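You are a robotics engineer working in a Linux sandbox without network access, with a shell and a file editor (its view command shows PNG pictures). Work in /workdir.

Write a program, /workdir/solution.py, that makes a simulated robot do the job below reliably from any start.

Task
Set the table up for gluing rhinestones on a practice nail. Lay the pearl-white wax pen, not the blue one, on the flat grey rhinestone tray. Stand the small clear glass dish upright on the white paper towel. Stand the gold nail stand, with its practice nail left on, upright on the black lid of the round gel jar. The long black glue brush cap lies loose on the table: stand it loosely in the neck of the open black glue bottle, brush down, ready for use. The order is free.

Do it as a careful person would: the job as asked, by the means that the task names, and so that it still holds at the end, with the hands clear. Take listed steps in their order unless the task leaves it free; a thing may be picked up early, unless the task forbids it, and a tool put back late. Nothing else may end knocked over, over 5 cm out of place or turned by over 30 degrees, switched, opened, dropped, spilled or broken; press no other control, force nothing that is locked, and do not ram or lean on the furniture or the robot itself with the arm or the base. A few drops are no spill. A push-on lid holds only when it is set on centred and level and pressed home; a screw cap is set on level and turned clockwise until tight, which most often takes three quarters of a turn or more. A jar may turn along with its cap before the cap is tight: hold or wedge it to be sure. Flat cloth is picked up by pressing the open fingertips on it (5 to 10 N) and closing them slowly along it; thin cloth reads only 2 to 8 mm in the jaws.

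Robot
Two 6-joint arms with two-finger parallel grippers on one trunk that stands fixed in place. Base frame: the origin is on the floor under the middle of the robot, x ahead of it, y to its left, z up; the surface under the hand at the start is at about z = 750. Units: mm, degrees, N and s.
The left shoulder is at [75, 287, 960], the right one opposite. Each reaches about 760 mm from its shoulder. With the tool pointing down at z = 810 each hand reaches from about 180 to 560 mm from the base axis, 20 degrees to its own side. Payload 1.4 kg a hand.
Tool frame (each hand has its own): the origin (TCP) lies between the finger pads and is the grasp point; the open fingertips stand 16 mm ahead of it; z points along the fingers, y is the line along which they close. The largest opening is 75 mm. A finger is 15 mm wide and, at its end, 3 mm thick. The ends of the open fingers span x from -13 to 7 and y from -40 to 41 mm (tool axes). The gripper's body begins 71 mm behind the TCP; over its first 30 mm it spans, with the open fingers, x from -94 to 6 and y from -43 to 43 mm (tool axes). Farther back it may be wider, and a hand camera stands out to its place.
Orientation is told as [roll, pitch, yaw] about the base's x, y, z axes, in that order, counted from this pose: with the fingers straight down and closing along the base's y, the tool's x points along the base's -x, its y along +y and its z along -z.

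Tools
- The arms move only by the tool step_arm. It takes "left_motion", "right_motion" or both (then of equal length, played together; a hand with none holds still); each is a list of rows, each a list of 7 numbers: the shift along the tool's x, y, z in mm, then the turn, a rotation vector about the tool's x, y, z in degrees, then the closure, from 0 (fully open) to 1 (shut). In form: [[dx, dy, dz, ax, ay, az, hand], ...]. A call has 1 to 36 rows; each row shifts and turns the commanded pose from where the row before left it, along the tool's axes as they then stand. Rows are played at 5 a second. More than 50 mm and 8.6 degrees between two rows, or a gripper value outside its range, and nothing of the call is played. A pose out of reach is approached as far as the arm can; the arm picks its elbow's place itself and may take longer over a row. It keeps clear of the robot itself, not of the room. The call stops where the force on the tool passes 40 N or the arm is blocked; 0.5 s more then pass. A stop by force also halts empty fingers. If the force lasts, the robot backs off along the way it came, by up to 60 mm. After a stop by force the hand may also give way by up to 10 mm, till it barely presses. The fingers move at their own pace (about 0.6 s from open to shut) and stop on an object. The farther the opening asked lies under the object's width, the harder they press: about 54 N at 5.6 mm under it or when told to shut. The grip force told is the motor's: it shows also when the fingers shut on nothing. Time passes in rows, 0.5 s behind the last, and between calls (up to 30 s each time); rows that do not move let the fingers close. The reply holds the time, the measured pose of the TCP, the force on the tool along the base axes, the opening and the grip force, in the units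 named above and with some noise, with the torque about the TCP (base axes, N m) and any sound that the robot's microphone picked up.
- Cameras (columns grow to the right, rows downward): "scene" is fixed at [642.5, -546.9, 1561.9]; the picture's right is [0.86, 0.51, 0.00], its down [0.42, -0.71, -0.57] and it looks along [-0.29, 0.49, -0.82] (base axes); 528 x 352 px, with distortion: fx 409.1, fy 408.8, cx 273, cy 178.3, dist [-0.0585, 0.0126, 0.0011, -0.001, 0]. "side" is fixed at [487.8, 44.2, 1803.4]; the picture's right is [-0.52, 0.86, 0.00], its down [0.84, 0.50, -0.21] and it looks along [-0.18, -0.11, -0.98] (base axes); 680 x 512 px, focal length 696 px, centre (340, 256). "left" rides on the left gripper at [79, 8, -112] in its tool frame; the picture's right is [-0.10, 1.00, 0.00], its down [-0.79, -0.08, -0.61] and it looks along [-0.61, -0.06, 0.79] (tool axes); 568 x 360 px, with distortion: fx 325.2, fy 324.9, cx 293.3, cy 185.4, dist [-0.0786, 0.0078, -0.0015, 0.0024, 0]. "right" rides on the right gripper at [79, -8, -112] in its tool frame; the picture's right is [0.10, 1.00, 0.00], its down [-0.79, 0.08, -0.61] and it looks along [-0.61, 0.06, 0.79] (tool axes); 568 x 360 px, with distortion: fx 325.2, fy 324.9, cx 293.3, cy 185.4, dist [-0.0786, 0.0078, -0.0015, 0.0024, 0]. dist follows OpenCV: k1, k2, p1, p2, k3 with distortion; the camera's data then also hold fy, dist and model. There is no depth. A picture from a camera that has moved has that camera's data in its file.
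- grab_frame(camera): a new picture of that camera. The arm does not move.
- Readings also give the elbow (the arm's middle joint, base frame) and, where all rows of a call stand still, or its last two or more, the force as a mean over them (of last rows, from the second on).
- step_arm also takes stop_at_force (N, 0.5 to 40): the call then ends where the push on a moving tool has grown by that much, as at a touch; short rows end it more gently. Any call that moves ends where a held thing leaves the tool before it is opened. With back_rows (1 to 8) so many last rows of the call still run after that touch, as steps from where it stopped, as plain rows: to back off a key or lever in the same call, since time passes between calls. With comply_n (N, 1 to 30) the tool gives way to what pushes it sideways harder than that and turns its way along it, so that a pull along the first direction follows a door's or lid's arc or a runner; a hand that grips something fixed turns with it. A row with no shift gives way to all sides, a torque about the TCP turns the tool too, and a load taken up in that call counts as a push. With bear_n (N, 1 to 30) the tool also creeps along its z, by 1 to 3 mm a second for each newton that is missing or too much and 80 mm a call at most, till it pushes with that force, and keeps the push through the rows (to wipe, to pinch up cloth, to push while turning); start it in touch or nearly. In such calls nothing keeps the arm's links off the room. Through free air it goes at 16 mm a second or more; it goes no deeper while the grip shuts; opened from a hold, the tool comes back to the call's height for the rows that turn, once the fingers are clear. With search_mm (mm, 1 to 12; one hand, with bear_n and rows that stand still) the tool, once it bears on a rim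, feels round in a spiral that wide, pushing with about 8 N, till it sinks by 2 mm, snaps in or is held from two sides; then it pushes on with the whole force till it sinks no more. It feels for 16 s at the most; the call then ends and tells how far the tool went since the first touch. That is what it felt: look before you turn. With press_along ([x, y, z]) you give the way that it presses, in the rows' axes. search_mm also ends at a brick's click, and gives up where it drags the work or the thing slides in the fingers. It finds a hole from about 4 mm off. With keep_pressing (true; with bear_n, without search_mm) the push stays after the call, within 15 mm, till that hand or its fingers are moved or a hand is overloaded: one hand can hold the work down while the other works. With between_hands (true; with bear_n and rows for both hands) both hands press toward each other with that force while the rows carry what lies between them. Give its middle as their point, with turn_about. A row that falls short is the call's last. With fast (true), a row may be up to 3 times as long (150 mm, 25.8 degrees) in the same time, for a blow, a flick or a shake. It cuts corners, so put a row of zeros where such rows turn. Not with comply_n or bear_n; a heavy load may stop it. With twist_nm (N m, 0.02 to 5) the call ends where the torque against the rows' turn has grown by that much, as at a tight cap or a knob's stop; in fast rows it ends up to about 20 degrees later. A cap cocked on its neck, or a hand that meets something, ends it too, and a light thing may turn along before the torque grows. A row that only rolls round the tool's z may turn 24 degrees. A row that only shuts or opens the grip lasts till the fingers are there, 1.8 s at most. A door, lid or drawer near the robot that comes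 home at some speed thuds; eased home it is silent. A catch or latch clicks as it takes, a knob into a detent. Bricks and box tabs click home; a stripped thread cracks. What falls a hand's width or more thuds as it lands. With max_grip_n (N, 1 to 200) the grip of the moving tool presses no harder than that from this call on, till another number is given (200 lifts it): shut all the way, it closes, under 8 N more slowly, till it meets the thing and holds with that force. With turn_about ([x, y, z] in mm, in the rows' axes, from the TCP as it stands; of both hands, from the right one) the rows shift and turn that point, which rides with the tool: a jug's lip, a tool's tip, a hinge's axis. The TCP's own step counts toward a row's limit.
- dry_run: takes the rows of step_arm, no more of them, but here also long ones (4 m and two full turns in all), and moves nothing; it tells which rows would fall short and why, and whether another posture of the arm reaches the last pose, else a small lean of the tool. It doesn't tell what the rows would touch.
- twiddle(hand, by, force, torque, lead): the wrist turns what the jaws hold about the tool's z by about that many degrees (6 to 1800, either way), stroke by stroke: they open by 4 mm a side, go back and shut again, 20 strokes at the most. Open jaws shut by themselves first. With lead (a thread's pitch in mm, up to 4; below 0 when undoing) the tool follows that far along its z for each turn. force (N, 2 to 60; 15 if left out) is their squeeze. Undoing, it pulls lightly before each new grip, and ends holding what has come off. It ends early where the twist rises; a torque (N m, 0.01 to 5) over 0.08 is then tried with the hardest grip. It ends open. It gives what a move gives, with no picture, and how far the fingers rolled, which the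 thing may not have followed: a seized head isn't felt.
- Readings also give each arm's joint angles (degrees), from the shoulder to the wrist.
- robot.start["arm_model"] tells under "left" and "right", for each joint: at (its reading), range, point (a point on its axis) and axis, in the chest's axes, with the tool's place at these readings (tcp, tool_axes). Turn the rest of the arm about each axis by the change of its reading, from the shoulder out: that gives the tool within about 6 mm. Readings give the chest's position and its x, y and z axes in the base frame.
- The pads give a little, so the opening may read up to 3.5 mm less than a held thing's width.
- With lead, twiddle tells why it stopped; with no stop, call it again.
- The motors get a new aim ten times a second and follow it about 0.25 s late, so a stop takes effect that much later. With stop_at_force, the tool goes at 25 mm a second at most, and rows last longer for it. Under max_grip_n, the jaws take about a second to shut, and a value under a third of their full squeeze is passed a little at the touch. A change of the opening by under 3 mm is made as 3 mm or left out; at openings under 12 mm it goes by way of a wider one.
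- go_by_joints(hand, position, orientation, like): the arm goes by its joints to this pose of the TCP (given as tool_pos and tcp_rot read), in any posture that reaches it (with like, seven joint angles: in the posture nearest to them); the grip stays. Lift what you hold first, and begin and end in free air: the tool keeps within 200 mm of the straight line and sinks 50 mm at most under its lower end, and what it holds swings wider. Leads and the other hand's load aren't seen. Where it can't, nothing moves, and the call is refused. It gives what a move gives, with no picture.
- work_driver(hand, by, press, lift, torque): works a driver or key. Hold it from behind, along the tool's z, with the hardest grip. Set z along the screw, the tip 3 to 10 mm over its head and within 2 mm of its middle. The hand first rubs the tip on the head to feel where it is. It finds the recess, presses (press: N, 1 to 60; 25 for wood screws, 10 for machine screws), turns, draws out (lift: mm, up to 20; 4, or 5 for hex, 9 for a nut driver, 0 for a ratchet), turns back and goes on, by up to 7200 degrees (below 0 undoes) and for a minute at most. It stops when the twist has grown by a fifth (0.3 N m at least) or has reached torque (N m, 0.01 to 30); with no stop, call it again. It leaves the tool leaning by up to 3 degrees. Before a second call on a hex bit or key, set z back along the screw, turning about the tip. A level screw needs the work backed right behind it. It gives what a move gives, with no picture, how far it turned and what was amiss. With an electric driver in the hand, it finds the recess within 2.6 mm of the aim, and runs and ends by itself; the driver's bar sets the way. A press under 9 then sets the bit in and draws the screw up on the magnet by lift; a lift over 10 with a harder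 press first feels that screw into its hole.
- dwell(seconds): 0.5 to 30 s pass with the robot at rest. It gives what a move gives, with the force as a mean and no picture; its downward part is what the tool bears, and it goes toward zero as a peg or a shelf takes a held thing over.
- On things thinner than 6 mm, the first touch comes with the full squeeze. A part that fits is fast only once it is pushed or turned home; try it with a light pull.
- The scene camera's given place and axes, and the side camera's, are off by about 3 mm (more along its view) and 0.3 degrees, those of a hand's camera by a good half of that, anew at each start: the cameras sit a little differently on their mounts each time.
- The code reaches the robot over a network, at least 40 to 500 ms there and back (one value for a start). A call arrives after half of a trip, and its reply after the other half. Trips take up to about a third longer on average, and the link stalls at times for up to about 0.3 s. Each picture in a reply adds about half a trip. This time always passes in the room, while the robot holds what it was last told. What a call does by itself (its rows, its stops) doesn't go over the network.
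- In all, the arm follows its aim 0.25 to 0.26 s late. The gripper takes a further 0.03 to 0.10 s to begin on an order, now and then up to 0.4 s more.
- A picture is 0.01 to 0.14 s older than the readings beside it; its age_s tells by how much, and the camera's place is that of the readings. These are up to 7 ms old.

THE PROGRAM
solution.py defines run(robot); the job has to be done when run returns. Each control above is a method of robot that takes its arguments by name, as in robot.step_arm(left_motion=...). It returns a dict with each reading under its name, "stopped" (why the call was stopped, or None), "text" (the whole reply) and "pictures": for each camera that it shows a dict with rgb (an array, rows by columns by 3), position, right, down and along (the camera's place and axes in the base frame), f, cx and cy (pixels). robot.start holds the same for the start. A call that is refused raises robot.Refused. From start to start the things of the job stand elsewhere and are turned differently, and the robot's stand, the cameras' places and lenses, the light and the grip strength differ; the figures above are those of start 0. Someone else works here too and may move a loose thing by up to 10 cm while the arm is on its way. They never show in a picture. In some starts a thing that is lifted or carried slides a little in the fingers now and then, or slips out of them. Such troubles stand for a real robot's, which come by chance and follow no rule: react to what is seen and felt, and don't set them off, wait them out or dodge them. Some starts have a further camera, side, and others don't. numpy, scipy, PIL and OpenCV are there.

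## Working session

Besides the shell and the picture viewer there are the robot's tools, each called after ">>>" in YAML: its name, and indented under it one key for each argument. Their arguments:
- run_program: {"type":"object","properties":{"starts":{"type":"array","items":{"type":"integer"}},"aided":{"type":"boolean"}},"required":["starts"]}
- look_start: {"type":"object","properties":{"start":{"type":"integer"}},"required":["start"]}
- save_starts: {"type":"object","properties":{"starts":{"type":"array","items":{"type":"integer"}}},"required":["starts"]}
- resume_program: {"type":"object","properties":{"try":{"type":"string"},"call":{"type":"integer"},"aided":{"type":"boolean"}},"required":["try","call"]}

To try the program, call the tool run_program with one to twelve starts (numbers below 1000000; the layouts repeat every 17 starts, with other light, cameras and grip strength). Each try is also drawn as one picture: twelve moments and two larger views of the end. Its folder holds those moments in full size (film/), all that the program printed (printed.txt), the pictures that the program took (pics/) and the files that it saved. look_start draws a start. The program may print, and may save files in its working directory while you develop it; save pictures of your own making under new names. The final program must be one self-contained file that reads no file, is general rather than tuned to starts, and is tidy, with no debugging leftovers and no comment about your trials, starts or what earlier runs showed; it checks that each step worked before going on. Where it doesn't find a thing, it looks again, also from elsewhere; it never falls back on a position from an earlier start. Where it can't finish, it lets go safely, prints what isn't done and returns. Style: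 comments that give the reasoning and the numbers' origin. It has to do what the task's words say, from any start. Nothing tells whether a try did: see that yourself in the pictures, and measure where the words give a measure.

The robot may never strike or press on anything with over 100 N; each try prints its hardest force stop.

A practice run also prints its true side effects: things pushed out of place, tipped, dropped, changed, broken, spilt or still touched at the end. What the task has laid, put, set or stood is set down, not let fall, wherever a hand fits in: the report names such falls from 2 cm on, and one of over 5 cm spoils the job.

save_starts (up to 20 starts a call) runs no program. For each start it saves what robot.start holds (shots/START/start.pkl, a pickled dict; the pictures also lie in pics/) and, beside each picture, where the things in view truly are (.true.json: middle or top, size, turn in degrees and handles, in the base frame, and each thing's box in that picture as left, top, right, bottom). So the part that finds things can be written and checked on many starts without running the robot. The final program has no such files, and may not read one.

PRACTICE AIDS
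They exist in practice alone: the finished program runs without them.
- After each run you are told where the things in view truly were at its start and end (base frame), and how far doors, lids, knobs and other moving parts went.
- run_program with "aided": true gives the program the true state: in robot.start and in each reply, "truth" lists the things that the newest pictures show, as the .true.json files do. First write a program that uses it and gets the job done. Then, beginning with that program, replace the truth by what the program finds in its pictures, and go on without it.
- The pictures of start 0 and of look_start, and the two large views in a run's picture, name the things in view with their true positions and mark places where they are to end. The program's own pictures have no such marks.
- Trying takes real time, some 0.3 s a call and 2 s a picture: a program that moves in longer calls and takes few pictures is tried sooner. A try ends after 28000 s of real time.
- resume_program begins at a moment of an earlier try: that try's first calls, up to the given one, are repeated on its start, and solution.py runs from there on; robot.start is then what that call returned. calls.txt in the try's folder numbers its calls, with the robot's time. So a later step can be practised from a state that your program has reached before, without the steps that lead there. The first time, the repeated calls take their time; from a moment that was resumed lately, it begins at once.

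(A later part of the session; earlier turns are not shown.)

```bash
cd /workdir; mkdir -p dev; cat > dev/summ.py <<'E'
import json,glob,pickle,sys
names=['pearl wax pen','rhinestone tray','dappen dish','paper towel','gold nail stand','gel jar lid','glue brush cap','nail glue bottle','blue wax pen','liner brush','primer bottle']
allnames=set()
for s in map(int,sys.argv[1:]):
    T={}
    for f in glob.glob(f'shots/{s}/pics/*.true.json'):
        for t in json.load(open(f))['things']: T[t['name']]=t
    d=pickle.load(open(f'shots/{s}/start.pkl','rb'))
    print('==',s,list(d['pictures']),d['left_tool_pos'],d['right_tool_pos'],d['chest position'])
    for c,p in d['pictures'].items(): print('   cam',c,p['position'],p['along'],p['f'],p['rgb'].shape)
    for n in names:
        if n in T:
            t=T[n]; print('  ',n,t['centre'],t.get('size'),t.get('yaw'),t.get('tilt'),t.get('foot_top_z'))
        else: print('  ',n,'---')
    print('   others',[n for n in T if n not in names])
E
python3 dev/summ.py $(seq 0 16)
```

```text
== 0 ['scene', 'right', 'left', 'side'] [258.7, 89.2, 998.3] [296.9, -152.1, 998.3] [-0.1, -0.1, 960.1]
   cam scene [ 642.5 -546.9 1561.9] [-0.2874  0.4896 -0.8233] 409.1 (352, 528, 3)
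   cam right [ 216.7 -160.8 1109.7] [ 0.6134  0.0701 -0.7866] 325.2 (360, 568, 3)
   cam left [ 179.1   97.5 1110.2] [ 0.6143 -0.0592 -0.7868] 325.2 (360, 568, 3)
   cam side [ 487.8   44.2 1803.4] [-0.1773 -0.1067 -0.9784] 696.2 (512, 680, 3)
   pearl wax pen [299.0, -76.0, 755.0] [145.0, 10.0, 10.0] -68.0 0 [750.0, 760.0]
   rhinestone tray [399.0, 86.0, 754.0] [90.0, 62.0, 8.0] -100.0 0 [750.0, 758.0]
   dappen dish [353.0, 312.0, 764.0] [43.0, 41.0, 28.0] -31.0 0 [750.0, 778.0]
   paper towel [519.0, 111.0, 751.0] None None None None
   gold nail stand [450.0, -370.0, 768.0] [32.0, 32.0, 36.0] 90.0 0 [750.0, 786.0]
   gel jar lid [496.0, -234.0, 789.0] [51.0, 51.0, 13.0] 90.0 0 [782.0, 795.0]
   glue brush cap [418.0, -70.0, 759.0] [18.0, 18.0, 95.0] 90.0 90 [750.0, 768.0]
   nail glue bottle [497.0, -60.0, 778.0] [27.0, 27.0, 57.0] 126.0 0 [750.0, 807.0]
   blue wax pen [383.0, -294.0, 756.0] [145.0, 12.0, 12.0] -173.0 0 [750.0, 762.0]
   liner brush [424.0, -219.0, 755.0] [154.0, 9.0, 9.0] 23.0 0 [750.0, 759.0]
   primer bottle [383.0, -275.0, 774.0] [20.0, 20.0, 49.0] 98.0 0 [750.0, 799.0]
   others ['primer brush cap', 'nail drill handpiece', 'handpiece cradle', 'cotton swab', 'sanding band']
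== 1 ['scene', 'right', 'left', 'side'] [301.3, 140.5, 1021.1] [260.5, -84.6, 998.7] [0.1, 0.0, 960.2]
   cam scene [ 952.8   63.2 1404.1] [-0.7789 -0.0946 -0.62  ] 457.7 (352, 528, 3)
   cam right [ 180.2  -93.2 1110.2] [ 0.6152  0.0625 -0.7859] 325.2 (360, 568, 3)
   cam left [ 222.2  149.5 1133.2] [ 0.6085 -0.069  -0.7905] 325.2 (360, 568, 3)
   cam side [ 716.6  -37.4 2051.7] [-0.3851  0.0275 -0.9225] 703.4 (512, 680, 3)
   pearl wax pen [238.0, 8.0, 755.0] [145.0, 10.0, 10.0] -101.0 0 [750.0, 760.0]
   rhinestone tray [339.0, 161.0, 754.0] [90.0, 62.0, 8.0] -92.0 0 [750.0, 758.0]
   dappen dish [375.0, 293.0, 764.0] [43.0, 41.0, 28.0] -48.0 0 [750.0, 778.0]
   paper towel [469.0, 160.0, 751.0] None None None None
   gold nail stand [400.0, -320.0, 768.0] [32.0, 32.0, 36.0] 90.0 0 [750.0, 786.0]
   gel jar lid [446.0, -184.0, 789.0] [51.0, 51.0, 13.0] 90.0 0 [782.0, 795.0]
   glue brush cap [367.0, -20.0, 759.0] [18.0, 18.0, 95.0] 90.0 90 [750.0, 768.0]
   nail glue bottle [428.0, -69.0, 778.0] [27.0, 27.0, 57.0] 18.0 0 [750.0, 807.0]
   blue wax pen [333.0, -244.0, 756.0] [145.0, 12.0, 12.0] -173.0 0 [750.0, 762.0]
   liner brush [374.0, -169.0, 755.0] [154.0, 9.0, 9.0] 23.0 0 [750.0, 759.0]
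   primer bottle [333.0, -225.0, 774.0] [20.0, 20.0, 49.0] 98.0 0 [750.0, 799.0]
   others ['primer brush cap', 'nail drill handpiece', 'cotton swab', 'handpiece cradle', 'builder gel jar']
== 2 ['scene', 'right', 'left', 'side'] [310.1, 124.5, 998.7] [312.3, -114.0, 998.7] [0.1, 0.1, 959.9]
   cam scene [ 379.3  682.9 1439.4] [-0.0671 -0.7295 -0.6807] 388.7 (352, 528, 3)
   cam right [ 234.6 -123.9 1110.4] [ 0.6083  0.0678 -0.7907] 325.2 (360, 568, 3)
   cam left [ 231.   131.3 1110.4] [ 0.6142 -0.0586 -0.7869] 325.2 (360, 568, 3)
   cam side [ 630.6   69.9 1727.4] [-0.3643 -0.1186 -0.9237] 637.3 (512, 680, 3)
   pearl wax pen [343.0, 60.0, 755.0] [145.0, 10.0, 10.0] 13.0 0 [750.0, 760.0]
   rhinestone tray [380.0, 170.0, 754.0] [90.0, 62.0, 8.0] 90.0 0 [750.0, 758.0]
   dappen dish [424.0, 299.0, 764.0] [43.0, 41.0, 28.0] -122.0 0 [750.0, 778.0]
   paper towel [519.0, 160.0, 751.0] None None None None
   gold nail stand [450.0, -320.0, 768.0] [32.0, 32.0, 36.0] 90.0 0 [750.0, 786.0]
   gel jar lid [496.0, -184.0, 789.0] [51.0, 51.0, 13.0] 90.0 0 [782.0, 795.0]
   glue brush cap [417.0, -20.0, 759.0] [18.0, 18.0, 95.0] 90.0 90 [750.0, 768.0]
   nail glue bottle [359.0, -73.0, 778.0] [27.0, 27.0, 57.0] -55.0 0 [750.0, 807.0]
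   blue wax pen [383.0, -244.0, 756.0] [145.0, 12.0, 12.0] -173.0 0 [750.0, 762.0]
   liner brush [424.0, -169.0, 755.0] [154.0, 9.0, 9.0] 23.0 0 [750.0, 759.0]
   primer bottle [383.0, -225.0, 774.0] [20.0, 20.0, 49.0] 98.0 0 [750.0, 799.0]
   others ['primer brush cap', 'large blue rhinestone', 'nail drill handpiece', 'cotton swab', 'handpiece cradle']
== 3 ['scene', 'right', 'left', 'side'] [310.3, 125.9, 998.7] [259.1, -85.9, 998.0] [-0.0, -0.0, 960.0]
   cam scene [ 799.1  335.5 1618.7] [-0.5069 -0.328  -0.7972] 457.7 (352, 528, 3)
   cam right [ 179.3  -94.8 1109.9] [ 0.6089  0.0592 -0.7911] 325.2 (360, 568, 3)
   cam left [ 229.6  133.7 1110.1] [ 0.6146 -0.0624 -0.7864] 325.2 (360, 568, 3)
   cam side [ 683.9  -72.6 2113.1] [-0.2717  0.0849 -0.9586] 703.4 (512, 680, 3)
   pearl wax pen [428.0, 31.0, 755.0] [145.0, 10.0, 10.0] 174.0 0 [750.0, 760.0]
   rhinestone tray [379.0, 147.0, 754.0] [90.0, 62.0, 8.0] 81.0 0 [750.0, 758.0]
   dappen dish [338.0, 377.0, 764.0] [43.0, 41.0, 28.0] 126.0 0 [750.0, 778.0]
   paper towel [519.0, 160.0, 751.0] None None None None
   gold nail stand [450.0, -320.0, 768.0] [32.0, 32.0, 36.0] 90.0 0 [750.0, 786.0]
   gel jar lid [496.0, -184.0, 789.0] [51.0, 51.0, 13.0] 90.0 0 [782.0, 795.0]
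   glue brush cap [417.0, -20.0, 759.0] [18.0, 18.0, 95.0] 90.0 90 [750.0, 768.0]
   nail glue bottle [472.0, -76.0, 778.0] [27.0, 27.0, 57.0] -97.0 0 [750.0, 807.0]
   blue wax pen [383.0, -244.0, 756.0] [145.0, 12.0, 12.0] -173.0 0 [750.0, 762.0]
   liner brush [424.0, -169.0, 755.0] [154.0, 9.0, 9.0] 23.0 0 [750.0, 759.0]
   primer bottle [383.0, -225.0, 774.0] [20.0, 20.0, 49.0] 98.0 0 [750.0, 799.0]
   others ['nail drill handpiece', 'handpiece cradle', 'primer brush cap', 'cotton swab', 'sanding band']
== 4 ['scene', 'right', 'left', 'side'] [261.2, 73.3, 999.2] [327.4, -221.3, 998.8] [-0.0, -0.1, 960.0]
   cam scene [ 892.9  329.1 1371.4] [-0.6447 -0.4664 -0.6056] 418.8 (352, 528, 3)
   cam right [ 248.6 -230.4 1110.1] [ 0.6144  0.0674 -0.7861] 325.2 (360, 568, 3)
   cam left [ 182.7   82.1 1111.6] [ 0.6057 -0.0704 -0.7925] 325.2 (360, 568, 3)
   cam side [ 483.3 -280.1 1722.2] [-0.0925  0.2565 -0.9621] 518.8 (512, 680, 3)
   pearl wax pen [397.0, 3.0, 755.0] [145.0, 10.0, 10.0] 178.0 0 [750.0, 760.0]
   rhinestone tray [394.0, 97.0, 754.0] [90.0, 62.0, 8.0] -108.0 0 [750.0, 758.0]
   dappen dish [385.0, 194.0, 764.0] [43.0, 41.0, 28.0] -101.0 0 [750.0, 778.0]
   paper towel [519.0, 110.0, 751.0] None None None None
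   gold nail stand [450.0, -370.0, 768.0] [32.0, 32.0, 36.0] 90.0 0 [750.0, 786.0]
   gel jar lid [496.0, -234.0, 789.0] [51.0, 51.0, 13.0] 90.0 0 [782.0, 795.0]
   glue brush cap [417.0, -70.0, 759.0] [18.0, 18.0, 95.0] 90.0 90 [750.0, 768.0]
   nail glue bottle [470.0, -141.0, 778.0] [27.0, 27.0, 57.0] 149.0 0 [750.0, 807.0]
   blue wax pen [383.0, -294.0, 756.0] [145.0, 12.0, 12.0] -173.0 0 [750.0, 762.0]
   liner brush [424.0, -219.0, 755.0] [154.0, 9.0, 9.0] 23.0 0 [750.0, 759.0]
   primer bottle [383.0, -275.0, 774.0] [20.0, 20.0, 49.0] 98.0 0 [750.0, 799.0]
   others ['primer brush cap', 'cotton swab', 'nail drill handpiece', 'handpiece cradle', 'practice nail']
== 5 ['scene', 'right', 'left', 'side'] [323.8, 227.1, 998.2] [268.9, -51.0, 998.9] [-0.0, 0.1, 960.1]
   cam scene [ 897.5   98.4 1575.4] [-0.6214 -0.1042 -0.7766] 400.3 (352, 528, 3)
   cam right [ 188.4  -59.5 1110.2] [ 0.6134  0.0627 -0.7873] 325.2 (360, 568, 3)
   cam left [ 243.8  234.6 1110.2] [ 0.6119 -0.0587 -0.7888] 325.2 (360, 568, 3)
   cam side [ 596.3 -171.7 2087.8] [-0.1497  0.1666 -0.9746] 703.4 (512, 680, 3)
   pearl wax pen [476.0, 117.0, 755.0] [145.0, 10.0, 10.0] 168.0 0 [750.0, 760.0]
   rhinestone tray [430.0, 220.0, 754.0] [90.0, 62.0, 8.0] 90.0 0 [750.0, 758.0]
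   dappen dish [447.0, 313.0, 764.0] [43.0, 41.0, 28.0] -17.0 0 [750.0, 778.0]
   paper towel [569.0, 211.0, 751.0] None None None None
   gold nail stand [500.0, -270.0, 768.0] [32.0, 32.0, 36.0] 90.0 0 [750.0, 786.0]
   gel jar lid [546.0, -134.0, 789.0] [51.0, 51.0, 13.0] 90.0 0 [782.0, 795.0]
   glue brush cap [467.0, 30.0, 759.0] [18.0, 18.0, 95.0] 90.0 90 [750.0, 768.0]
   nail glue bottle [387.0, 2.0, 778.0] [27.0, 27.0, 57.0] -88.0 0 [750.0, 807.0]
   blue wax pen ---
   liner brush [474.0, -119.0, 755.0] [154.0, 9.0, 9.0] 23.0 0 [750.0, 759.0]
   primer bottle [433.0, -175.0, 774.0] [20.0, 20.0, 49.0] 98.0 0 [750.0, 799.0]
   others ['nail drill handpiece', 'handpiece cradle', 'primer brush cap', 'sanding band', 'cotton swab', 'cherry brush cap']
== 6 ['scene', 'right', 'left', 'side'] [296.0, 151.3, 998.2] [311.8, -118.8, 998.3] [0.1, -0.0, 959.9]
   cam scene [ 900.6 -370.7 1422.3] [-0.6163  0.4226 -0.6645] 422.5 (352, 528, 3)
   cam right [ 232.6 -125.8 1110.3] [ 0.6108  0.0631 -0.7893] 325.2 (360, 568, 3)
   cam left [ 217.1  158.8 1110.2] [ 0.6107 -0.0535 -0.79  ] 325.2 (360, 568, 3)
   cam side [ 534.2  215.2 2093.8] [-0.1349 -0.1843 -0.9736] 703.4 (512, 680, 3)
   pearl wax pen [336.0, 24.0, 755.0] [145.0, 10.0, 10.0] 103.0 0 [750.0, 760.0]
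   rhinestone tray [380.0, 170.0, 754.0] [90.0, 62.0, 8.0] 90.0 0 [750.0, 758.0]
   dappen dish [436.0, 280.0, 764.0] [43.0, 41.0, 28.0] 129.0 0 [750.0, 778.0]
   paper towel [519.0, 161.0, 751.0] None None None None
   gold nail stand [450.0, -320.0, 768.0] [32.0, 32.0, 36.0] 90.0 0 [750.0, 786.0]
   gel jar lid [496.0, -184.0, 789.0] [51.0, 51.0, 13.0] 90.0 0 [782.0, 795.0]
   glue brush cap [418.0, -20.0, 759.0] [18.0, 18.0, 95.0] 90.0 90 [750.0, 768.0]
   nail glue bottle [406.0, -98.0, 778.0] [27.0, 27.0, 57.0] -29.0 0 [750.0, 807.0]
   blue wax pen [383.0, -244.0, 756.0] [145.0, 12.0, 12.0] -173.0 0 [750.0, 762.0]
   liner brush [424.0, -169.0, 755.0] [154.0, 9.0, 9.0] 23.0 0 [750.0, 759.0]
   primer bottle [383.0, -225.0, 774.0] [20.0, 20.0, 49.0] 98.0 0 [750.0, 799.0]
   others ['primer brush cap', 'nail drill handpiece', 'handpiece cradle', 'cotton swab', 'sanding band']
== 7 ['scene', 'right', 'left', 'side'] [301.8, 140.5, 998.9] [263.2, -74.0, 998.1] [-0.0, -0.1, 960.1]
   cam scene [ 619.1 -551.7 1525. ] [-0.2782  0.5492 -0.788 ] 402.0 (352, 528, 3)
   cam right [ 182.9  -81.6 1109.6] [ 0.6124  0.0606 -0.7882] 325.2 (360, 568, 3)
   cam left [ 222.2  149.7 1110.7] [ 0.6097 -0.0667 -0.7897] 325.2 (360, 568, 3)
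   cam side [ 591.9   17.3 1775.6] [-0.294   0.0021 -0.9558] 703.4 (512, 680, 3)
   pearl wax pen [431.0, 60.0, 755.0] [145.0, 10.0, 10.0] 176.0 0 [750.0, 760.0]
   rhinestone tray [394.0, 132.0, 754.0] [90.0, 62.0, 8.0] 92.0 0 [750.0, 758.0]
   dappen dish [313.0, 375.0, 764.0] [43.0, 41.0, 28.0] 92.0 0 [750.0, 778.0]
   paper towel [519.0, 161.0, 751.0] None None None None
   gold nail stand [450.0, -320.0, 768.0] [32.0, 32.0, 36.0] 90.0 0 [750.0, 786.0]
   gel jar lid [496.0, -184.0, 789.0] [51.0, 51.0, 13.0] 90.0 0 [782.0, 795.0]
   glue brush cap [418.0, -20.0, 759.0] [18.0, 18.0, 95.0] 90.0 90 [750.0, 768.0]
   nail glue bottle [391.0, -69.0, 778.0] [27.0, 27.0, 57.0] -78.0 0 [750.0, 807.0]
   blue wax pen [383.0, -244.0, 756.0] [145.0, 12.0, 12.0] -173.0 0 [750.0, 762.0]
   liner brush [424.0, -169.0, 755.0] [154.0, 9.0, 9.0] 23.0 0 [750.0, 759.0]
   primer bottle [383.0, -225.0, 774.0] [20.0, 20.0, 49.0] 98.0 0 [750.0, 799.0]
   others ['nail drill handpiece', 'handpiece cradle', 'primer brush cap', 'sanding band', 'cotton swab']
== 8 ['scene', 'right', 'left', 'side'] [263.6, 73.4, 998.9] [293.0, -157.7, 998.2] [0.0, -0.0, 959.8]
   cam scene [1260.3  162.2 1682.3] [-0.7511 -0.1603 -0.6405] 457.7 (352, 528, 3)
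   cam right [ 215.  -167.  1110.2] [ 0.6082  0.0661 -0.791 ] 325.2 (360, 568, 3)
   cam left [ 184.1   81.1 1110.3] [ 0.6151 -0.0607 -0.7861] 325.2 (360, 568, 3)
   cam side [ 563.8  170.1 1761.7] [-0.2608 -0.2256 -0.9387] 703.4 (512, 680, 3)
   pearl wax pen [306.0, -109.0, 755.0] [145.0, 10.0, 10.0] -90.0 0 [750.0, 760.0]
   rhinestone tray [383.0, 144.0, 754.0] [90.0, 62.0, 8.0] -96.0 0 [750.0, 758.0]
   dappen dish [305.0, 316.0, 764.0] [43.0, 41.0, 28.0] -81.0 0 [750.0, 778.0]
   paper towel [519.0, 111.0, 751.0] None None None None
   gold nail stand [450.0, -370.0, 768.0] [32.0, 32.0, 36.0] 90.0 0 [750.0, 786.0]
   gel jar lid [496.0, -234.0, 789.0] [51.0, 51.0, 13.0] 90.0 0 [782.0, 795.0]
   glue brush cap [418.0, -70.0, 759.0] [18.0, 18.0, 95.0] 90.0 90 [750.0, 768.0]
   nail glue bottle [427.0, -141.0, 778.0] [27.0, 27.0, 57.0] -72.0 0 [750.0, 807.0]
   blue wax pen [383.0, -294.0, 756.0] [145.0, 12.0, 12.0] -173.0 0 [750.0, 762.0]
   liner brush [424.0, -219.0, 755.0] [154.0, 9.0, 9.0] 23.0 0 [750.0, 759.0]
   primer bottle [383.0, -275.0, 774.0] [20.0, 20.0, 49.0] 98.0 0 [750.0, 799.0]
   others ['primer brush cap', 'nail drill handpiece', 'handpiece cradle', 'cotton swab', 'sanding band']
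== 9 ['scene', 'right', 'left', 'side'] [323.6, 227.6, 998.5] [259.0, -87.1, 1019.3] [-0.1, 0.0, 960.0]
   cam scene [ 854.4  254.7 1573.8] [-0.6354 -0.1897 -0.7486] 449.7 (352, 528, 3)
   cam right [ 179.8  -94.2 1130.9] [ 0.6123  0.0605 -0.7884] 325.2 (360, 568, 3)
   cam left [ 244.3  235.3 1110.1] [ 0.6128 -0.0574 -0.7882] 325.2 (360, 568, 3)
   cam side [ 604.9   17.8 2134.5] [-0.2605  0.0623 -0.9635] 703.4 (512, 680, 3)
   pearl wax pen [242.0, -17.0, 755.0] [145.0, 10.0, 10.0] 102.0 0 [750.0, 760.0]
   rhinestone tray [324.0, 107.0, 754.0] [90.0, 62.0, 8.0] 177.0 0 [750.0, 758.0]
   dappen dish [300.0, 444.0, 764.0] [43.0, 41.0, 28.0] -110.0 0 [750.0, 778.0]
   paper towel [469.0, 210.0, 751.0] None None None None
   gold nail stand [400.0, -270.0, 768.0] [32.0, 32.0, 36.0] 90.0 0 [750.0, 786.0]
   gel jar lid [446.0, -134.0, 789.0] [51.0, 51.0, 13.0] 90.0 0 [782.0, 795.0]
   glue brush cap [367.0, 30.0, 759.0] [18.0, 18.0, 95.0] 90.0 90 [750.0, 768.0]
   nail glue bottle [455.0, -24.0, 778.0] [27.0, 27.0, 57.0] -126.0 0 [750.0, 807.0]
   blue wax pen ---
   liner brush [374.0, -119.0, 755.0] [154.0, 9.0, 9.0] 23.0 0 [750.0, 759.0]
   primer bottle [333.0, -175.0, 774.0] [20.0, 20.0, 49.0] 98.0 0 [750.0, 799.0]
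   others ['primer brush cap', 'nail drill handpiece', 'handpiece cradle', 'large blue rhinestone', 'cotton swab', 'sanding band']
== 10 ['scene', 'right', 'left', 'side'] [303.5, 135.3, 998.1] [305.7, -133.8, 998.4] [-0.0, -0.1, 959.9]
   cam scene [ 920.9   54.9 1589.7] [-0.6439 -0.0329 -0.7644] 457.7 (352, 528, 3)
   cam right [ 226.2 -142.3 1110. ] [ 0.6129  0.0618 -0.7877] 325.2 (360, 568, 3)
   cam left [ 224.5  143.9 1110.9] [ 0.6068 -0.0655 -0.7921] 325.2 (360, 568, 3)
   cam side [ 531.1  220.1 2151. ] [-0.1343 -0.1563 -0.9785] 703.4 (512, 680, 3)
   pearl wax pen [342.0, -89.0, 755.0] [145.0, 10.0, 10.0] -12.0 0 [750.0, 760.0]
   rhinestone tray [376.0, 110.0, 754.0] [90.0, 62.0, 8.0] 162.0 0 [750.0, 758.0]
   dappen dish [344.0, 399.0, 764.0] [43.0, 41.0, 28.0] -7.0 0 [750.0, 778.0]
   paper towel [519.0, 161.0, 751.0] None None None None
   gold nail stand [450.0, -320.0, 768.0] [32.0, 32.0, 36.0] 90.0 0 [750.0, 786.0]
   gel jar lid [496.0, -184.0, 789.0] [51.0, 51.0, 13.0] 90.0 0 [782.0, 795.0]
   glue brush cap [418.0, -20.0, 759.0] [18.0, 18.0, 95.0] 90.0 90 [750.0, 768.0]
   nail glue bottle [477.0, -102.0, 778.0] [27.0, 27.0, 57.0] 55.0 0 [750.0, 807.0]
   blue wax pen [383.0, -244.0, 756.0] [145.0, 12.0, 12.0] -173.0 0 [750.0, 762.0]
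   liner brush [424.0, -169.0, 755.0] [154.0, 9.0, 9.0] 23.0 0 [750.0, 759.0]
   primer bottle [383.0, -225.0, 774.0] [20.0, 20.0, 49.0] 98.0 0 [750.0, 799.0]
   others ['primer brush cap', 'nail drill handpiece', 'cotton swab', 'handpiece cradle', 'sanding band']
== 11 ['scene', 'right', 'left', 'side'] [313.0, 116.7, 998.9] [296.3, -152.9, 998.7] [-0.2, -0.0, 959.8]
   cam scene [ 941.3  209.1 1477.7] [-0.6319 -0.3203 -0.7057] 425.0 (352, 528, 3)
   cam right [ 215.9 -163.2 1110.1] [ 0.6138  0.0725 -0.7861] 325.2 (360, 568, 3)
   cam left [ 232.8  124.5 1110.5] [ 0.6139 -0.0596 -0.7872] 325.2 (360, 568, 3)
   cam side [ 512.5  178.2 2097.2] [-0.0782 -0.1515 -0.9854] 703.4 (512, 680, 3)
   pearl wax pen [385.0, -17.0, 755.0] [145.0, 10.0, 10.0] 8.0 0 [750.0, 760.0]
   rhinestone tray [448.0, 139.0, 754.0] [90.0, 62.0, 8.0] 106.0 0 [750.0, 758.0]
   dappen dish [471.0, 227.0, 764.0] [43.0, 41.0, 28.0] 87.0 0 [750.0, 778.0]
   paper towel [569.0, 110.0, 751.0] None None None None
   gold nail stand [500.0, -370.0, 768.0] [32.0, 32.0, 36.0] 90.0 0 [750.0, 786.0]
   gel jar lid [546.0, -234.0, 789.0] [51.0, 51.0, 13.0] 90.0 0 [782.0, 795.0]
   glue brush cap [467.0, -70.0, 759.0] [18.0, 18.0, 95.0] 90.0 90 [750.0, 768.0]
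   nail glue bottle [511.0, -141.0, 778.0] [27.0, 27.0, 57.0] -145.0 0 [750.0, 807.0]
   blue wax pen [433.0, -294.0, 756.0] [145.0, 12.0, 12.0] -173.0 0 [750.0, 762.0]
   liner brush [474.0, -219.0, 755.0] [154.0, 9.0, 9.0] 23.0 0 [750.0, 759.0]
   primer bottle [433.0, -275.0, 774.0] [20.0, 20.0, 49.0] 98.0 0 [750.0, 799.0]
   others ['nail drill handpiece', 'primer brush cap', 'handpiece cradle', 'cotton swab', 'sanding band']
== 12 ['scene', 'right', 'left', 'side'] [247.5, 112.5, 1032.3] [256.2, -92.4, 998.8] [0.1, -0.1, 960.0]
   cam scene [ 435.7  579.7 1537.4] [-0.1305 -0.6088 -0.7825] 376.5 (352, 528, 3)
   cam right [ 176.  -101.  1110.4] [ 0.6085  0.0677 -0.7907] 325.2 (360, 568, 3)
   cam left [ 168.3  122.4 1144.4] [ 0.607  -0.072  -0.7915] 325.2 (360, 568, 3)
   cam side [ 634.7 -315.7 2052.5] [-0.203   0.2422 -0.9487] 703.4 (512, 680, 3)
   pearl wax pen [388.0, 47.0, 755.0] [145.0, 10.0, 10.0] 155.0 0 [750.0, 760.0]
   rhinestone tray [399.0, 157.0, 754.0] [90.0, 62.0, 8.0] -95.0 0 [750.0, 758.0]
   dappen dish [423.0, 295.0, 764.0] [43.0, 41.0, 28.0] -64.0 0 [750.0, 778.0]
   paper towel [519.0, 160.0, 751.0] None None None None
   gold nail stand [450.0, -320.0, 768.0] [32.0, 32.0, 36.0] 90.0 0 [750.0, 786.0]
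   gel jar lid [496.0, -184.0, 789.0] [51.0, 51.0, 13.0] 90.0 0 [782.0, 795.0]
   glue brush cap [417.0, -20.0, 759.0] [18.0, 18.0, 95.0] 90.0 90 [750.0, 768.0]
   nail glue bottle [418.0, -75.0, 778.0] [27.0, 27.0, 57.0] 98.0 0 [750.0, 807.0]
   blue wax pen [383.0, -244.0, 756.0] [145.0, 12.0, 12.0] -173.0 0 [750.0, 762.0]
   liner brush [424.0, -169.0, 755.0] [154.0, 9.0, 9.0] 23.0 0 [750.0, 759.0]
   primer bottle [383.0, -225.0, 774.0] [20.0, 20.0, 49.0] 98.0 0 [750.0, 799.0]
   others ['primer brush cap', 'cotton swab', 'nail drill handpiece', 'handpiece cradle', 'coiled cord']
== 13 ['scene', 'right', 'left', 'side'] [252.8, 100.2, 1030.9] [310.5, -123.1, 998.9] [-0.0, -0.0, 960.0]
   cam scene [ 516.   498.  1612.7] [-0.1982 -0.4778 -0.8558] 402.9 (352, 528, 3)
   cam right [ 231.6 -131.  1110.3] [ 0.6134  0.0664 -0.787 ] 325.2 (360, 568, 3)
   cam left [ 174.5  109.2 1143.1] [ 0.6068 -0.0679 -0.792 ] 325.2 (360, 568, 3)
   cam side [ 575.7   15.3 2121. ] [-0.2166 -0.0183 -0.9761] 703.4 (512, 680, 3)
   pearl wax pen [348.0, 71.0, 755.0] [145.0, 10.0, 10.0] -175.0 0 [750.0, 760.0]
   rhinestone tray [380.0, 170.0, 754.0] [90.0, 62.0, 8.0] 90.0 0 [750.0, 758.0]
   dappen dish [422.0, 319.0, 764.0] [43.0, 41.0, 28.0] -80.0 0 [750.0, 778.0]
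   paper towel [519.0, 161.0, 751.0] None None None None
   gold nail stand [450.0, -320.0, 768.0] [32.0, 32.0, 36.0] 90.0 0 [750.0, 786.0]
   gel jar lid [496.0, -184.0, 789.0] [51.0, 51.0, 13.0] 90.0 0 [782.0, 795.0]
   glue brush cap [418.0, -20.0, 759.0] [18.0, 18.0, 95.0] 90.0 90 [750.0, 768.0]
   nail glue bottle [482.0, -92.0, 778.0] [27.0, 27.0, 57.0] 17.0 0 [750.0, 807.0]
   blue wax pen [383.0, -244.0, 756.0] [145.0, 12.0, 12.0] -173.0 0 [750.0, 762.0]
   liner brush [424.0, -169.0, 755.0] [154.0, 9.0, 9.0] 23.0 0 [750.0, 759.0]
   primer bottle [383.0, -225.0, 774.0] [20.0, 20.0, 49.0] 98.0 0 [750.0, 799.0]
   others ['primer brush cap', 'cotton swab', 'builder gel jar', 'nail drill handpiece', 'large blue rhinestone']
== 14 ['scene', 'right', 'left', 'side'] [307.5, 124.3, 997.5] [304.0, -136.5, 998.5] [0.1, -0.1, 959.8]
   cam scene [ 914.4  349.6 1351.3] [-0.6736 -0.4449 -0.5902] 418.6 (352, 528, 3)
   cam right [ 224.5 -143.9 1110. ] [ 0.6093  0.0625 -0.7905] 325.2 (360, 568, 3)
   cam left [ 230.1  132.  1110.8] [ 0.5987 -0.0572 -0.7989] 325.2 (360, 568, 3)
   cam side [ 580.4   29.3 2092.5] [-0.2083 -0.0667 -0.9758] 703.4 (512, 680, 3)
   pearl wax pen [310.0, 23.0, 755.0] [145.0, 10.0, 10.0] 56.0 0 [750.0, 760.0]
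   rhinestone tray [380.0, 170.0, 754.0] [90.0, 62.0, 8.0] 90.0 0 [750.0, 758.0]
   dappen dish [396.0, 252.0, 764.0] [43.0, 41.0, 28.0] 6.0 0 [750.0, 778.0]
   paper towel [519.0, 161.0, 751.0] None None None None
   gold nail stand [450.0, -320.0, 768.0] [32.0, 32.0, 36.0] 90.0 0 [750.0, 786.0]
   gel jar lid [496.0, -184.0, 789.0] [51.0, 51.0, 13.0] 90.0 0 [782.0, 795.0]
   glue brush cap [418.0, -20.0, 759.0] [18.0, 18.0, 95.0] 90.0 90 [750.0, 768.0]
   nail glue bottle [492.0, -72.0, 778.0] [27.0, 27.0, 57.0] 63.0 0 [750.0, 807.0]
   blue wax pen [383.0, -244.0, 756.0] [145.0, 12.0, 12.0] -173.0 0 [750.0, 762.0]
   liner brush [424.0, -169.0, 755.0] [154.0, 9.0, 9.0] 23.0 0 [750.0, 759.0]
   primer bottle [383.0, -225.0, 774.0] [20.0, 20.0, 49.0] 98.0 0 [750.0, 799.0]
   others ['primer brush cap', 'nail drill handpiece', 'cotton swab', 'handpiece cradle', 'builder gel jar']
== 15 ['scene', 'right', 'left', 'side'] [302.7, 142.2, 998.5] [267.3, -58.5, 998.5] [-0.1, -0.0, 960.1]
   cam scene [ 452.7  722.  1471.2] [-0.0877 -0.7084 -0.7003] 372.5 (352, 528, 3)
   cam right [ 186.7  -66.5 1109.8] [ 0.6134  0.0625 -0.7873] 325.2 (360, 568, 3)
   cam left [ 222.6  150.1 1110.3] [ 0.6149 -0.058  -0.7864] 325.2 (360, 568, 3)
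   cam side [ 592.7 -204.  2099.1] [-0.1267  0.1794 -0.9756] 703.4 (512, 680, 3)
   pearl wax pen [400.0, 101.0, 755.0] [145.0, 10.0, 10.0] -159.0 0 [750.0, 760.0]
   rhinestone tray [452.0, 215.0, 754.0] [90.0, 62.0, 8.0] 84.0 0 [750.0, 758.0]
   dappen dish [439.0, 365.0, 764.0] [43.0, 41.0, 28.0] 149.0 0 [750.0, 778.0]
   paper towel [569.0, 211.0, 751.0] None None None None
   gold nail stand [500.0, -270.0, 768.0] [32.0, 32.0, 36.0] 90.0 0 [750.0, 786.0]
   gel jar lid [546.0, -134.0, 789.0] [51.0, 51.0, 13.0] 90.0 0 [782.0, 795.0]
   glue brush cap [467.0, 30.0, 759.0] [18.0, 18.0, 95.0] 90.0 90 [750.0, 768.0]
   nail glue bottle [547.0, -30.0, 778.0] [27.0, 27.0, 57.0] -74.0 0 [750.0, 807.0]
   blue wax pen [433.0, -194.0, 756.0] [145.0, 12.0, 12.0] -173.0 0 [750.0, 762.0]
   liner brush [474.0, -119.0, 755.0] [154.0, 9.0, 9.0] 23.0 0 [750.0, 759.0]
   primer bottle [433.0, -175.0, 774.0] [20.0, 20.0, 49.0] 98.0 0 [750.0, 799.0]
   others ['nail drill handpiece', 'primer brush cap', 'handpiece cradle', 'cotton swab', 'coiled cord']
== 16 ['scene', 'right', 'left', 'side'] [306.3, 127.7, 998.8] [304.3, -133.6, 998.3] [-0.1, -0.0, 960.1]
   cam scene [ 841.3 -140.7 1600.6] [-0.5612  0.156  -0.8128] 457.7 (352, 528, 3)
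   cam right [ 226.5 -141.9 1110.4] [ 0.6064  0.0657 -0.7925] 325.2 (360, 568, 3)
   cam left [ 228.2  136.7 1111.1] [ 0.6057 -0.0675 -0.7928] 325.2 (360, 568, 3)
   cam side [ 555.4  125.6 2107.3] [-0.1364 -0.1059 -0.985 ] 703.4 (512, 680, 3)
   pearl wax pen [412.0, 48.0, 755.0] [145.0, 10.0, 10.0] 171.0 0 [750.0, 760.0]
   rhinestone tray [396.0, 159.0, 754.0] [90.0, 62.0, 8.0] -69.0 0 [750.0, 758.0]
   dappen dish [431.0, 302.0, 764.0] [43.0, 41.0, 28.0] -161.0 0 [750.0, 778.0]
   paper towel [519.0, 161.0, 751.0] None None None None
   gold nail stand [450.0, -320.0, 768.0] [32.0, 32.0, 36.0] 90.0 0 [750.0, 786.0]
   gel jar lid [496.0, -184.0, 789.0] [51.0, 51.0, 13.0] 90.0 0 [782.0, 795.0]
   glue brush cap [418.0, -20.0, 759.0] [18.0, 18.0, 95.0] 90.0 90 [750.0, 768.0]
   nail glue bottle [496.0, -74.0, 778.0] [27.0, 27.0, 57.0] 53.0 0 [750.0, 807.0]
   blue wax pen [383.0, -244.0, 756.0] [145.0, 12.0, 12.0] -173.0 0 [750.0, 762.0]
   liner brush [424.0, -169.0, 755.0] [154.0, 9.0, 9.0] 23.0 0 [750.0, 759.0]
   primer bottle [383.0, -225.0, 774.0] [20.0, 20.0, 49.0] 98.0 0 [750.0, 799.0]
   others ['primer brush cap', 'nail drill handpiece', 'cotton swab', 'handpiece cradle', 'builder gel jar']
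```

```bash
cd /workdir; cat > dev/mont.py <<'E'
import sys,cv2,numpy as np
def mont(files,cols,out,scale=1.0):
    ims=[cv2.imread(f) if isinstance(f,str) else f for f in files]
    ims=[cv2.resize(i,None,fx=scale,fy=scale,interpolation=cv2.INTER_AREA if scale<1 else cv2.INTER_CUBIC) for i in ims]
    h=max(i.shape[0] for i in ims); w=max(i.shape[1] for i in ims)
    rows=(len(ims)+cols-1)//cols
    M=np.zeros((rows*h,cols*w,3),np.uint8)
    for k,i in enumerate(ims):
        M[k//cols*h:k//cols*h+i.shape[0],k%cols*w:k%cols*w+i.shape[1]]=i
    cv2.imwrite(out,M)
if __name__=='__main__':
    mont(sys.argv[4:],int(sys.argv[2]),sys.argv[1],float(sys.argv[3]))
E
mkdir -p v; python3 dev/mont.py v/a.png 3 1 $(for i in 0 1 2 3 4 5 6 7 8; do echo shots/$i/pics/000_scene.png; done); python3 dev/mont.py v/b.png 3 1 $(for i in 9 10 11 12 13 14 15 16; do echo shots/$i/pics/000_scene.png; done)
```

```text
(no output)
```

View /workdir/v/a.png

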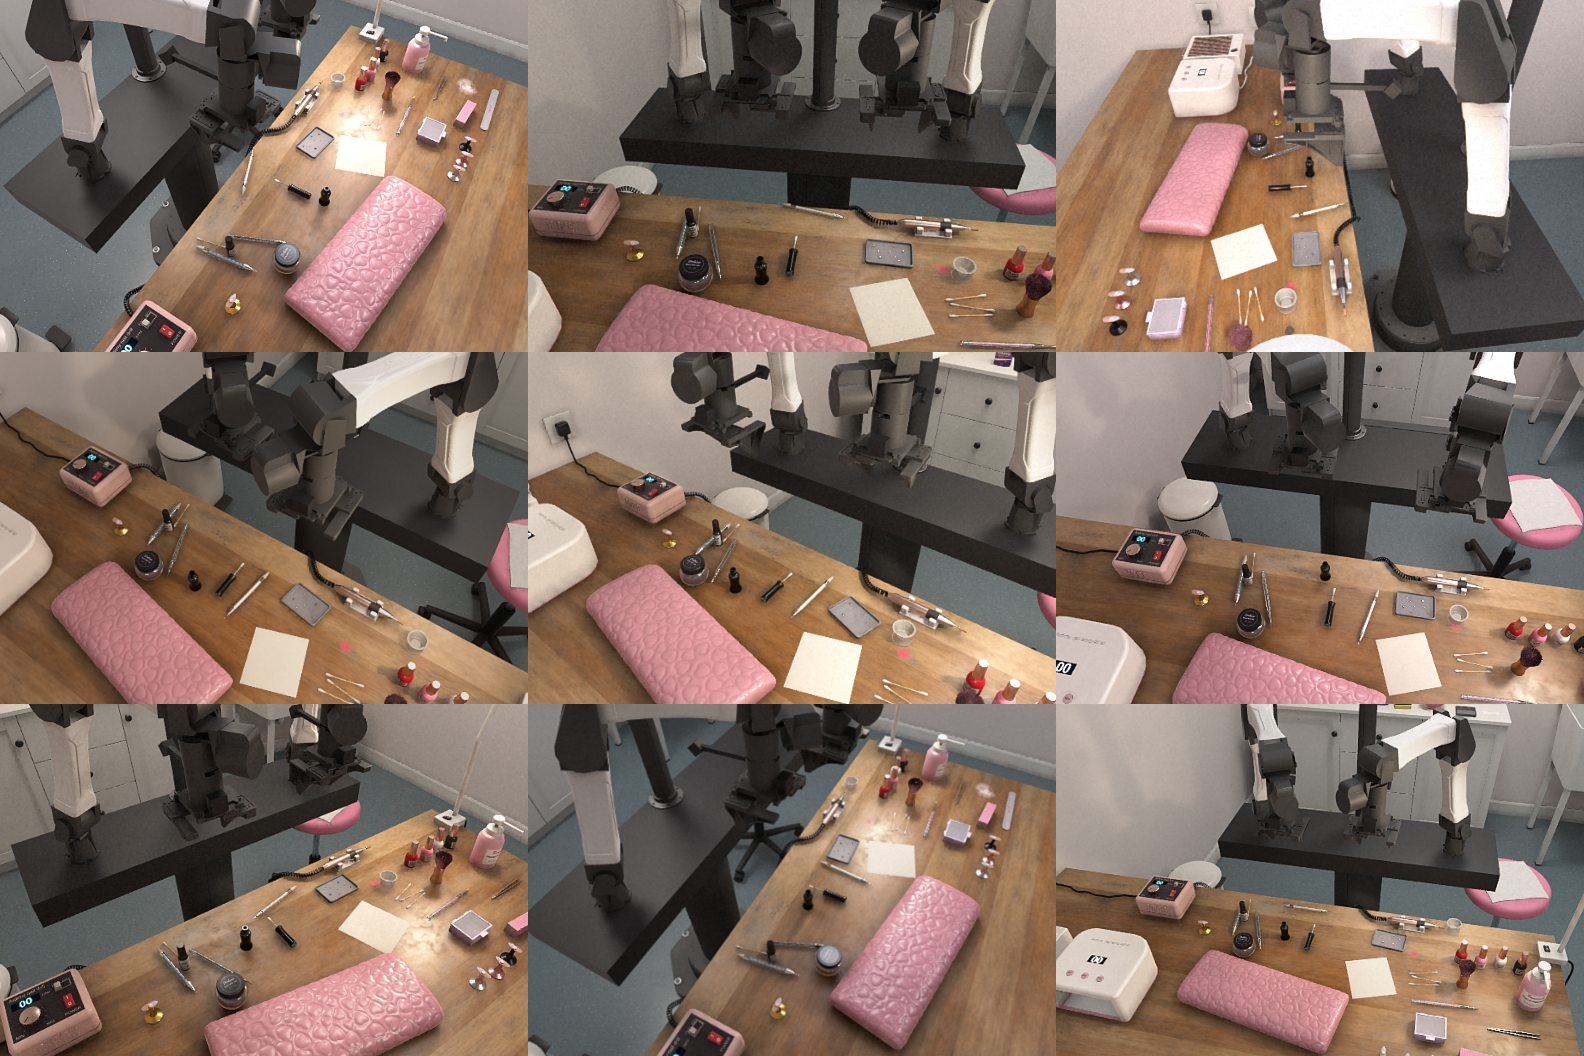

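View /workdir/v/b.png

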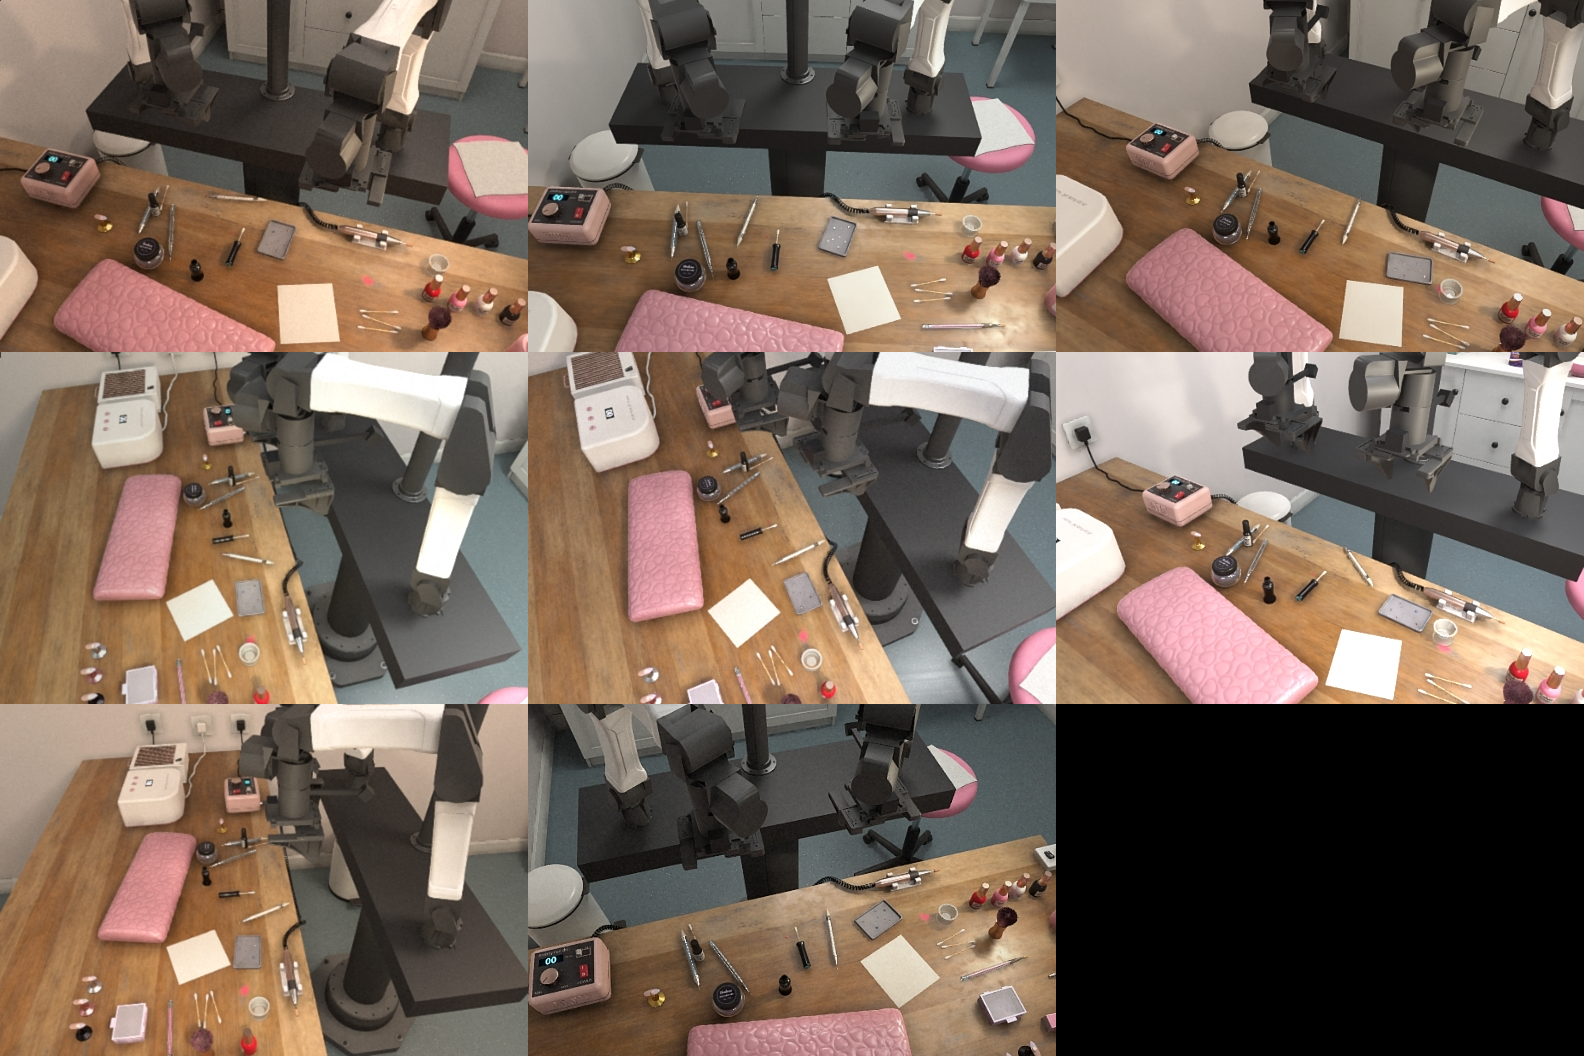

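```bash
cd /workdir; python3 dev/mont.py v/a.png 3 1 $(for i in 0 1 2 3 4 5 6 7 8; do echo shots/$i/pics/000_right.png; done); python3 dev/mont.py v/b.png 3 1 $(for i in 0 1 2 3 4 5 6 7 8; do echo shots/$i/pics/000_left.png; done); python3 dev/mont.py v/c.png 3 0.9 $(for i in 0 1 2 3 4 5; do echo shots/$i/pics/000_side.png; done)
```

```text
(no output)
```

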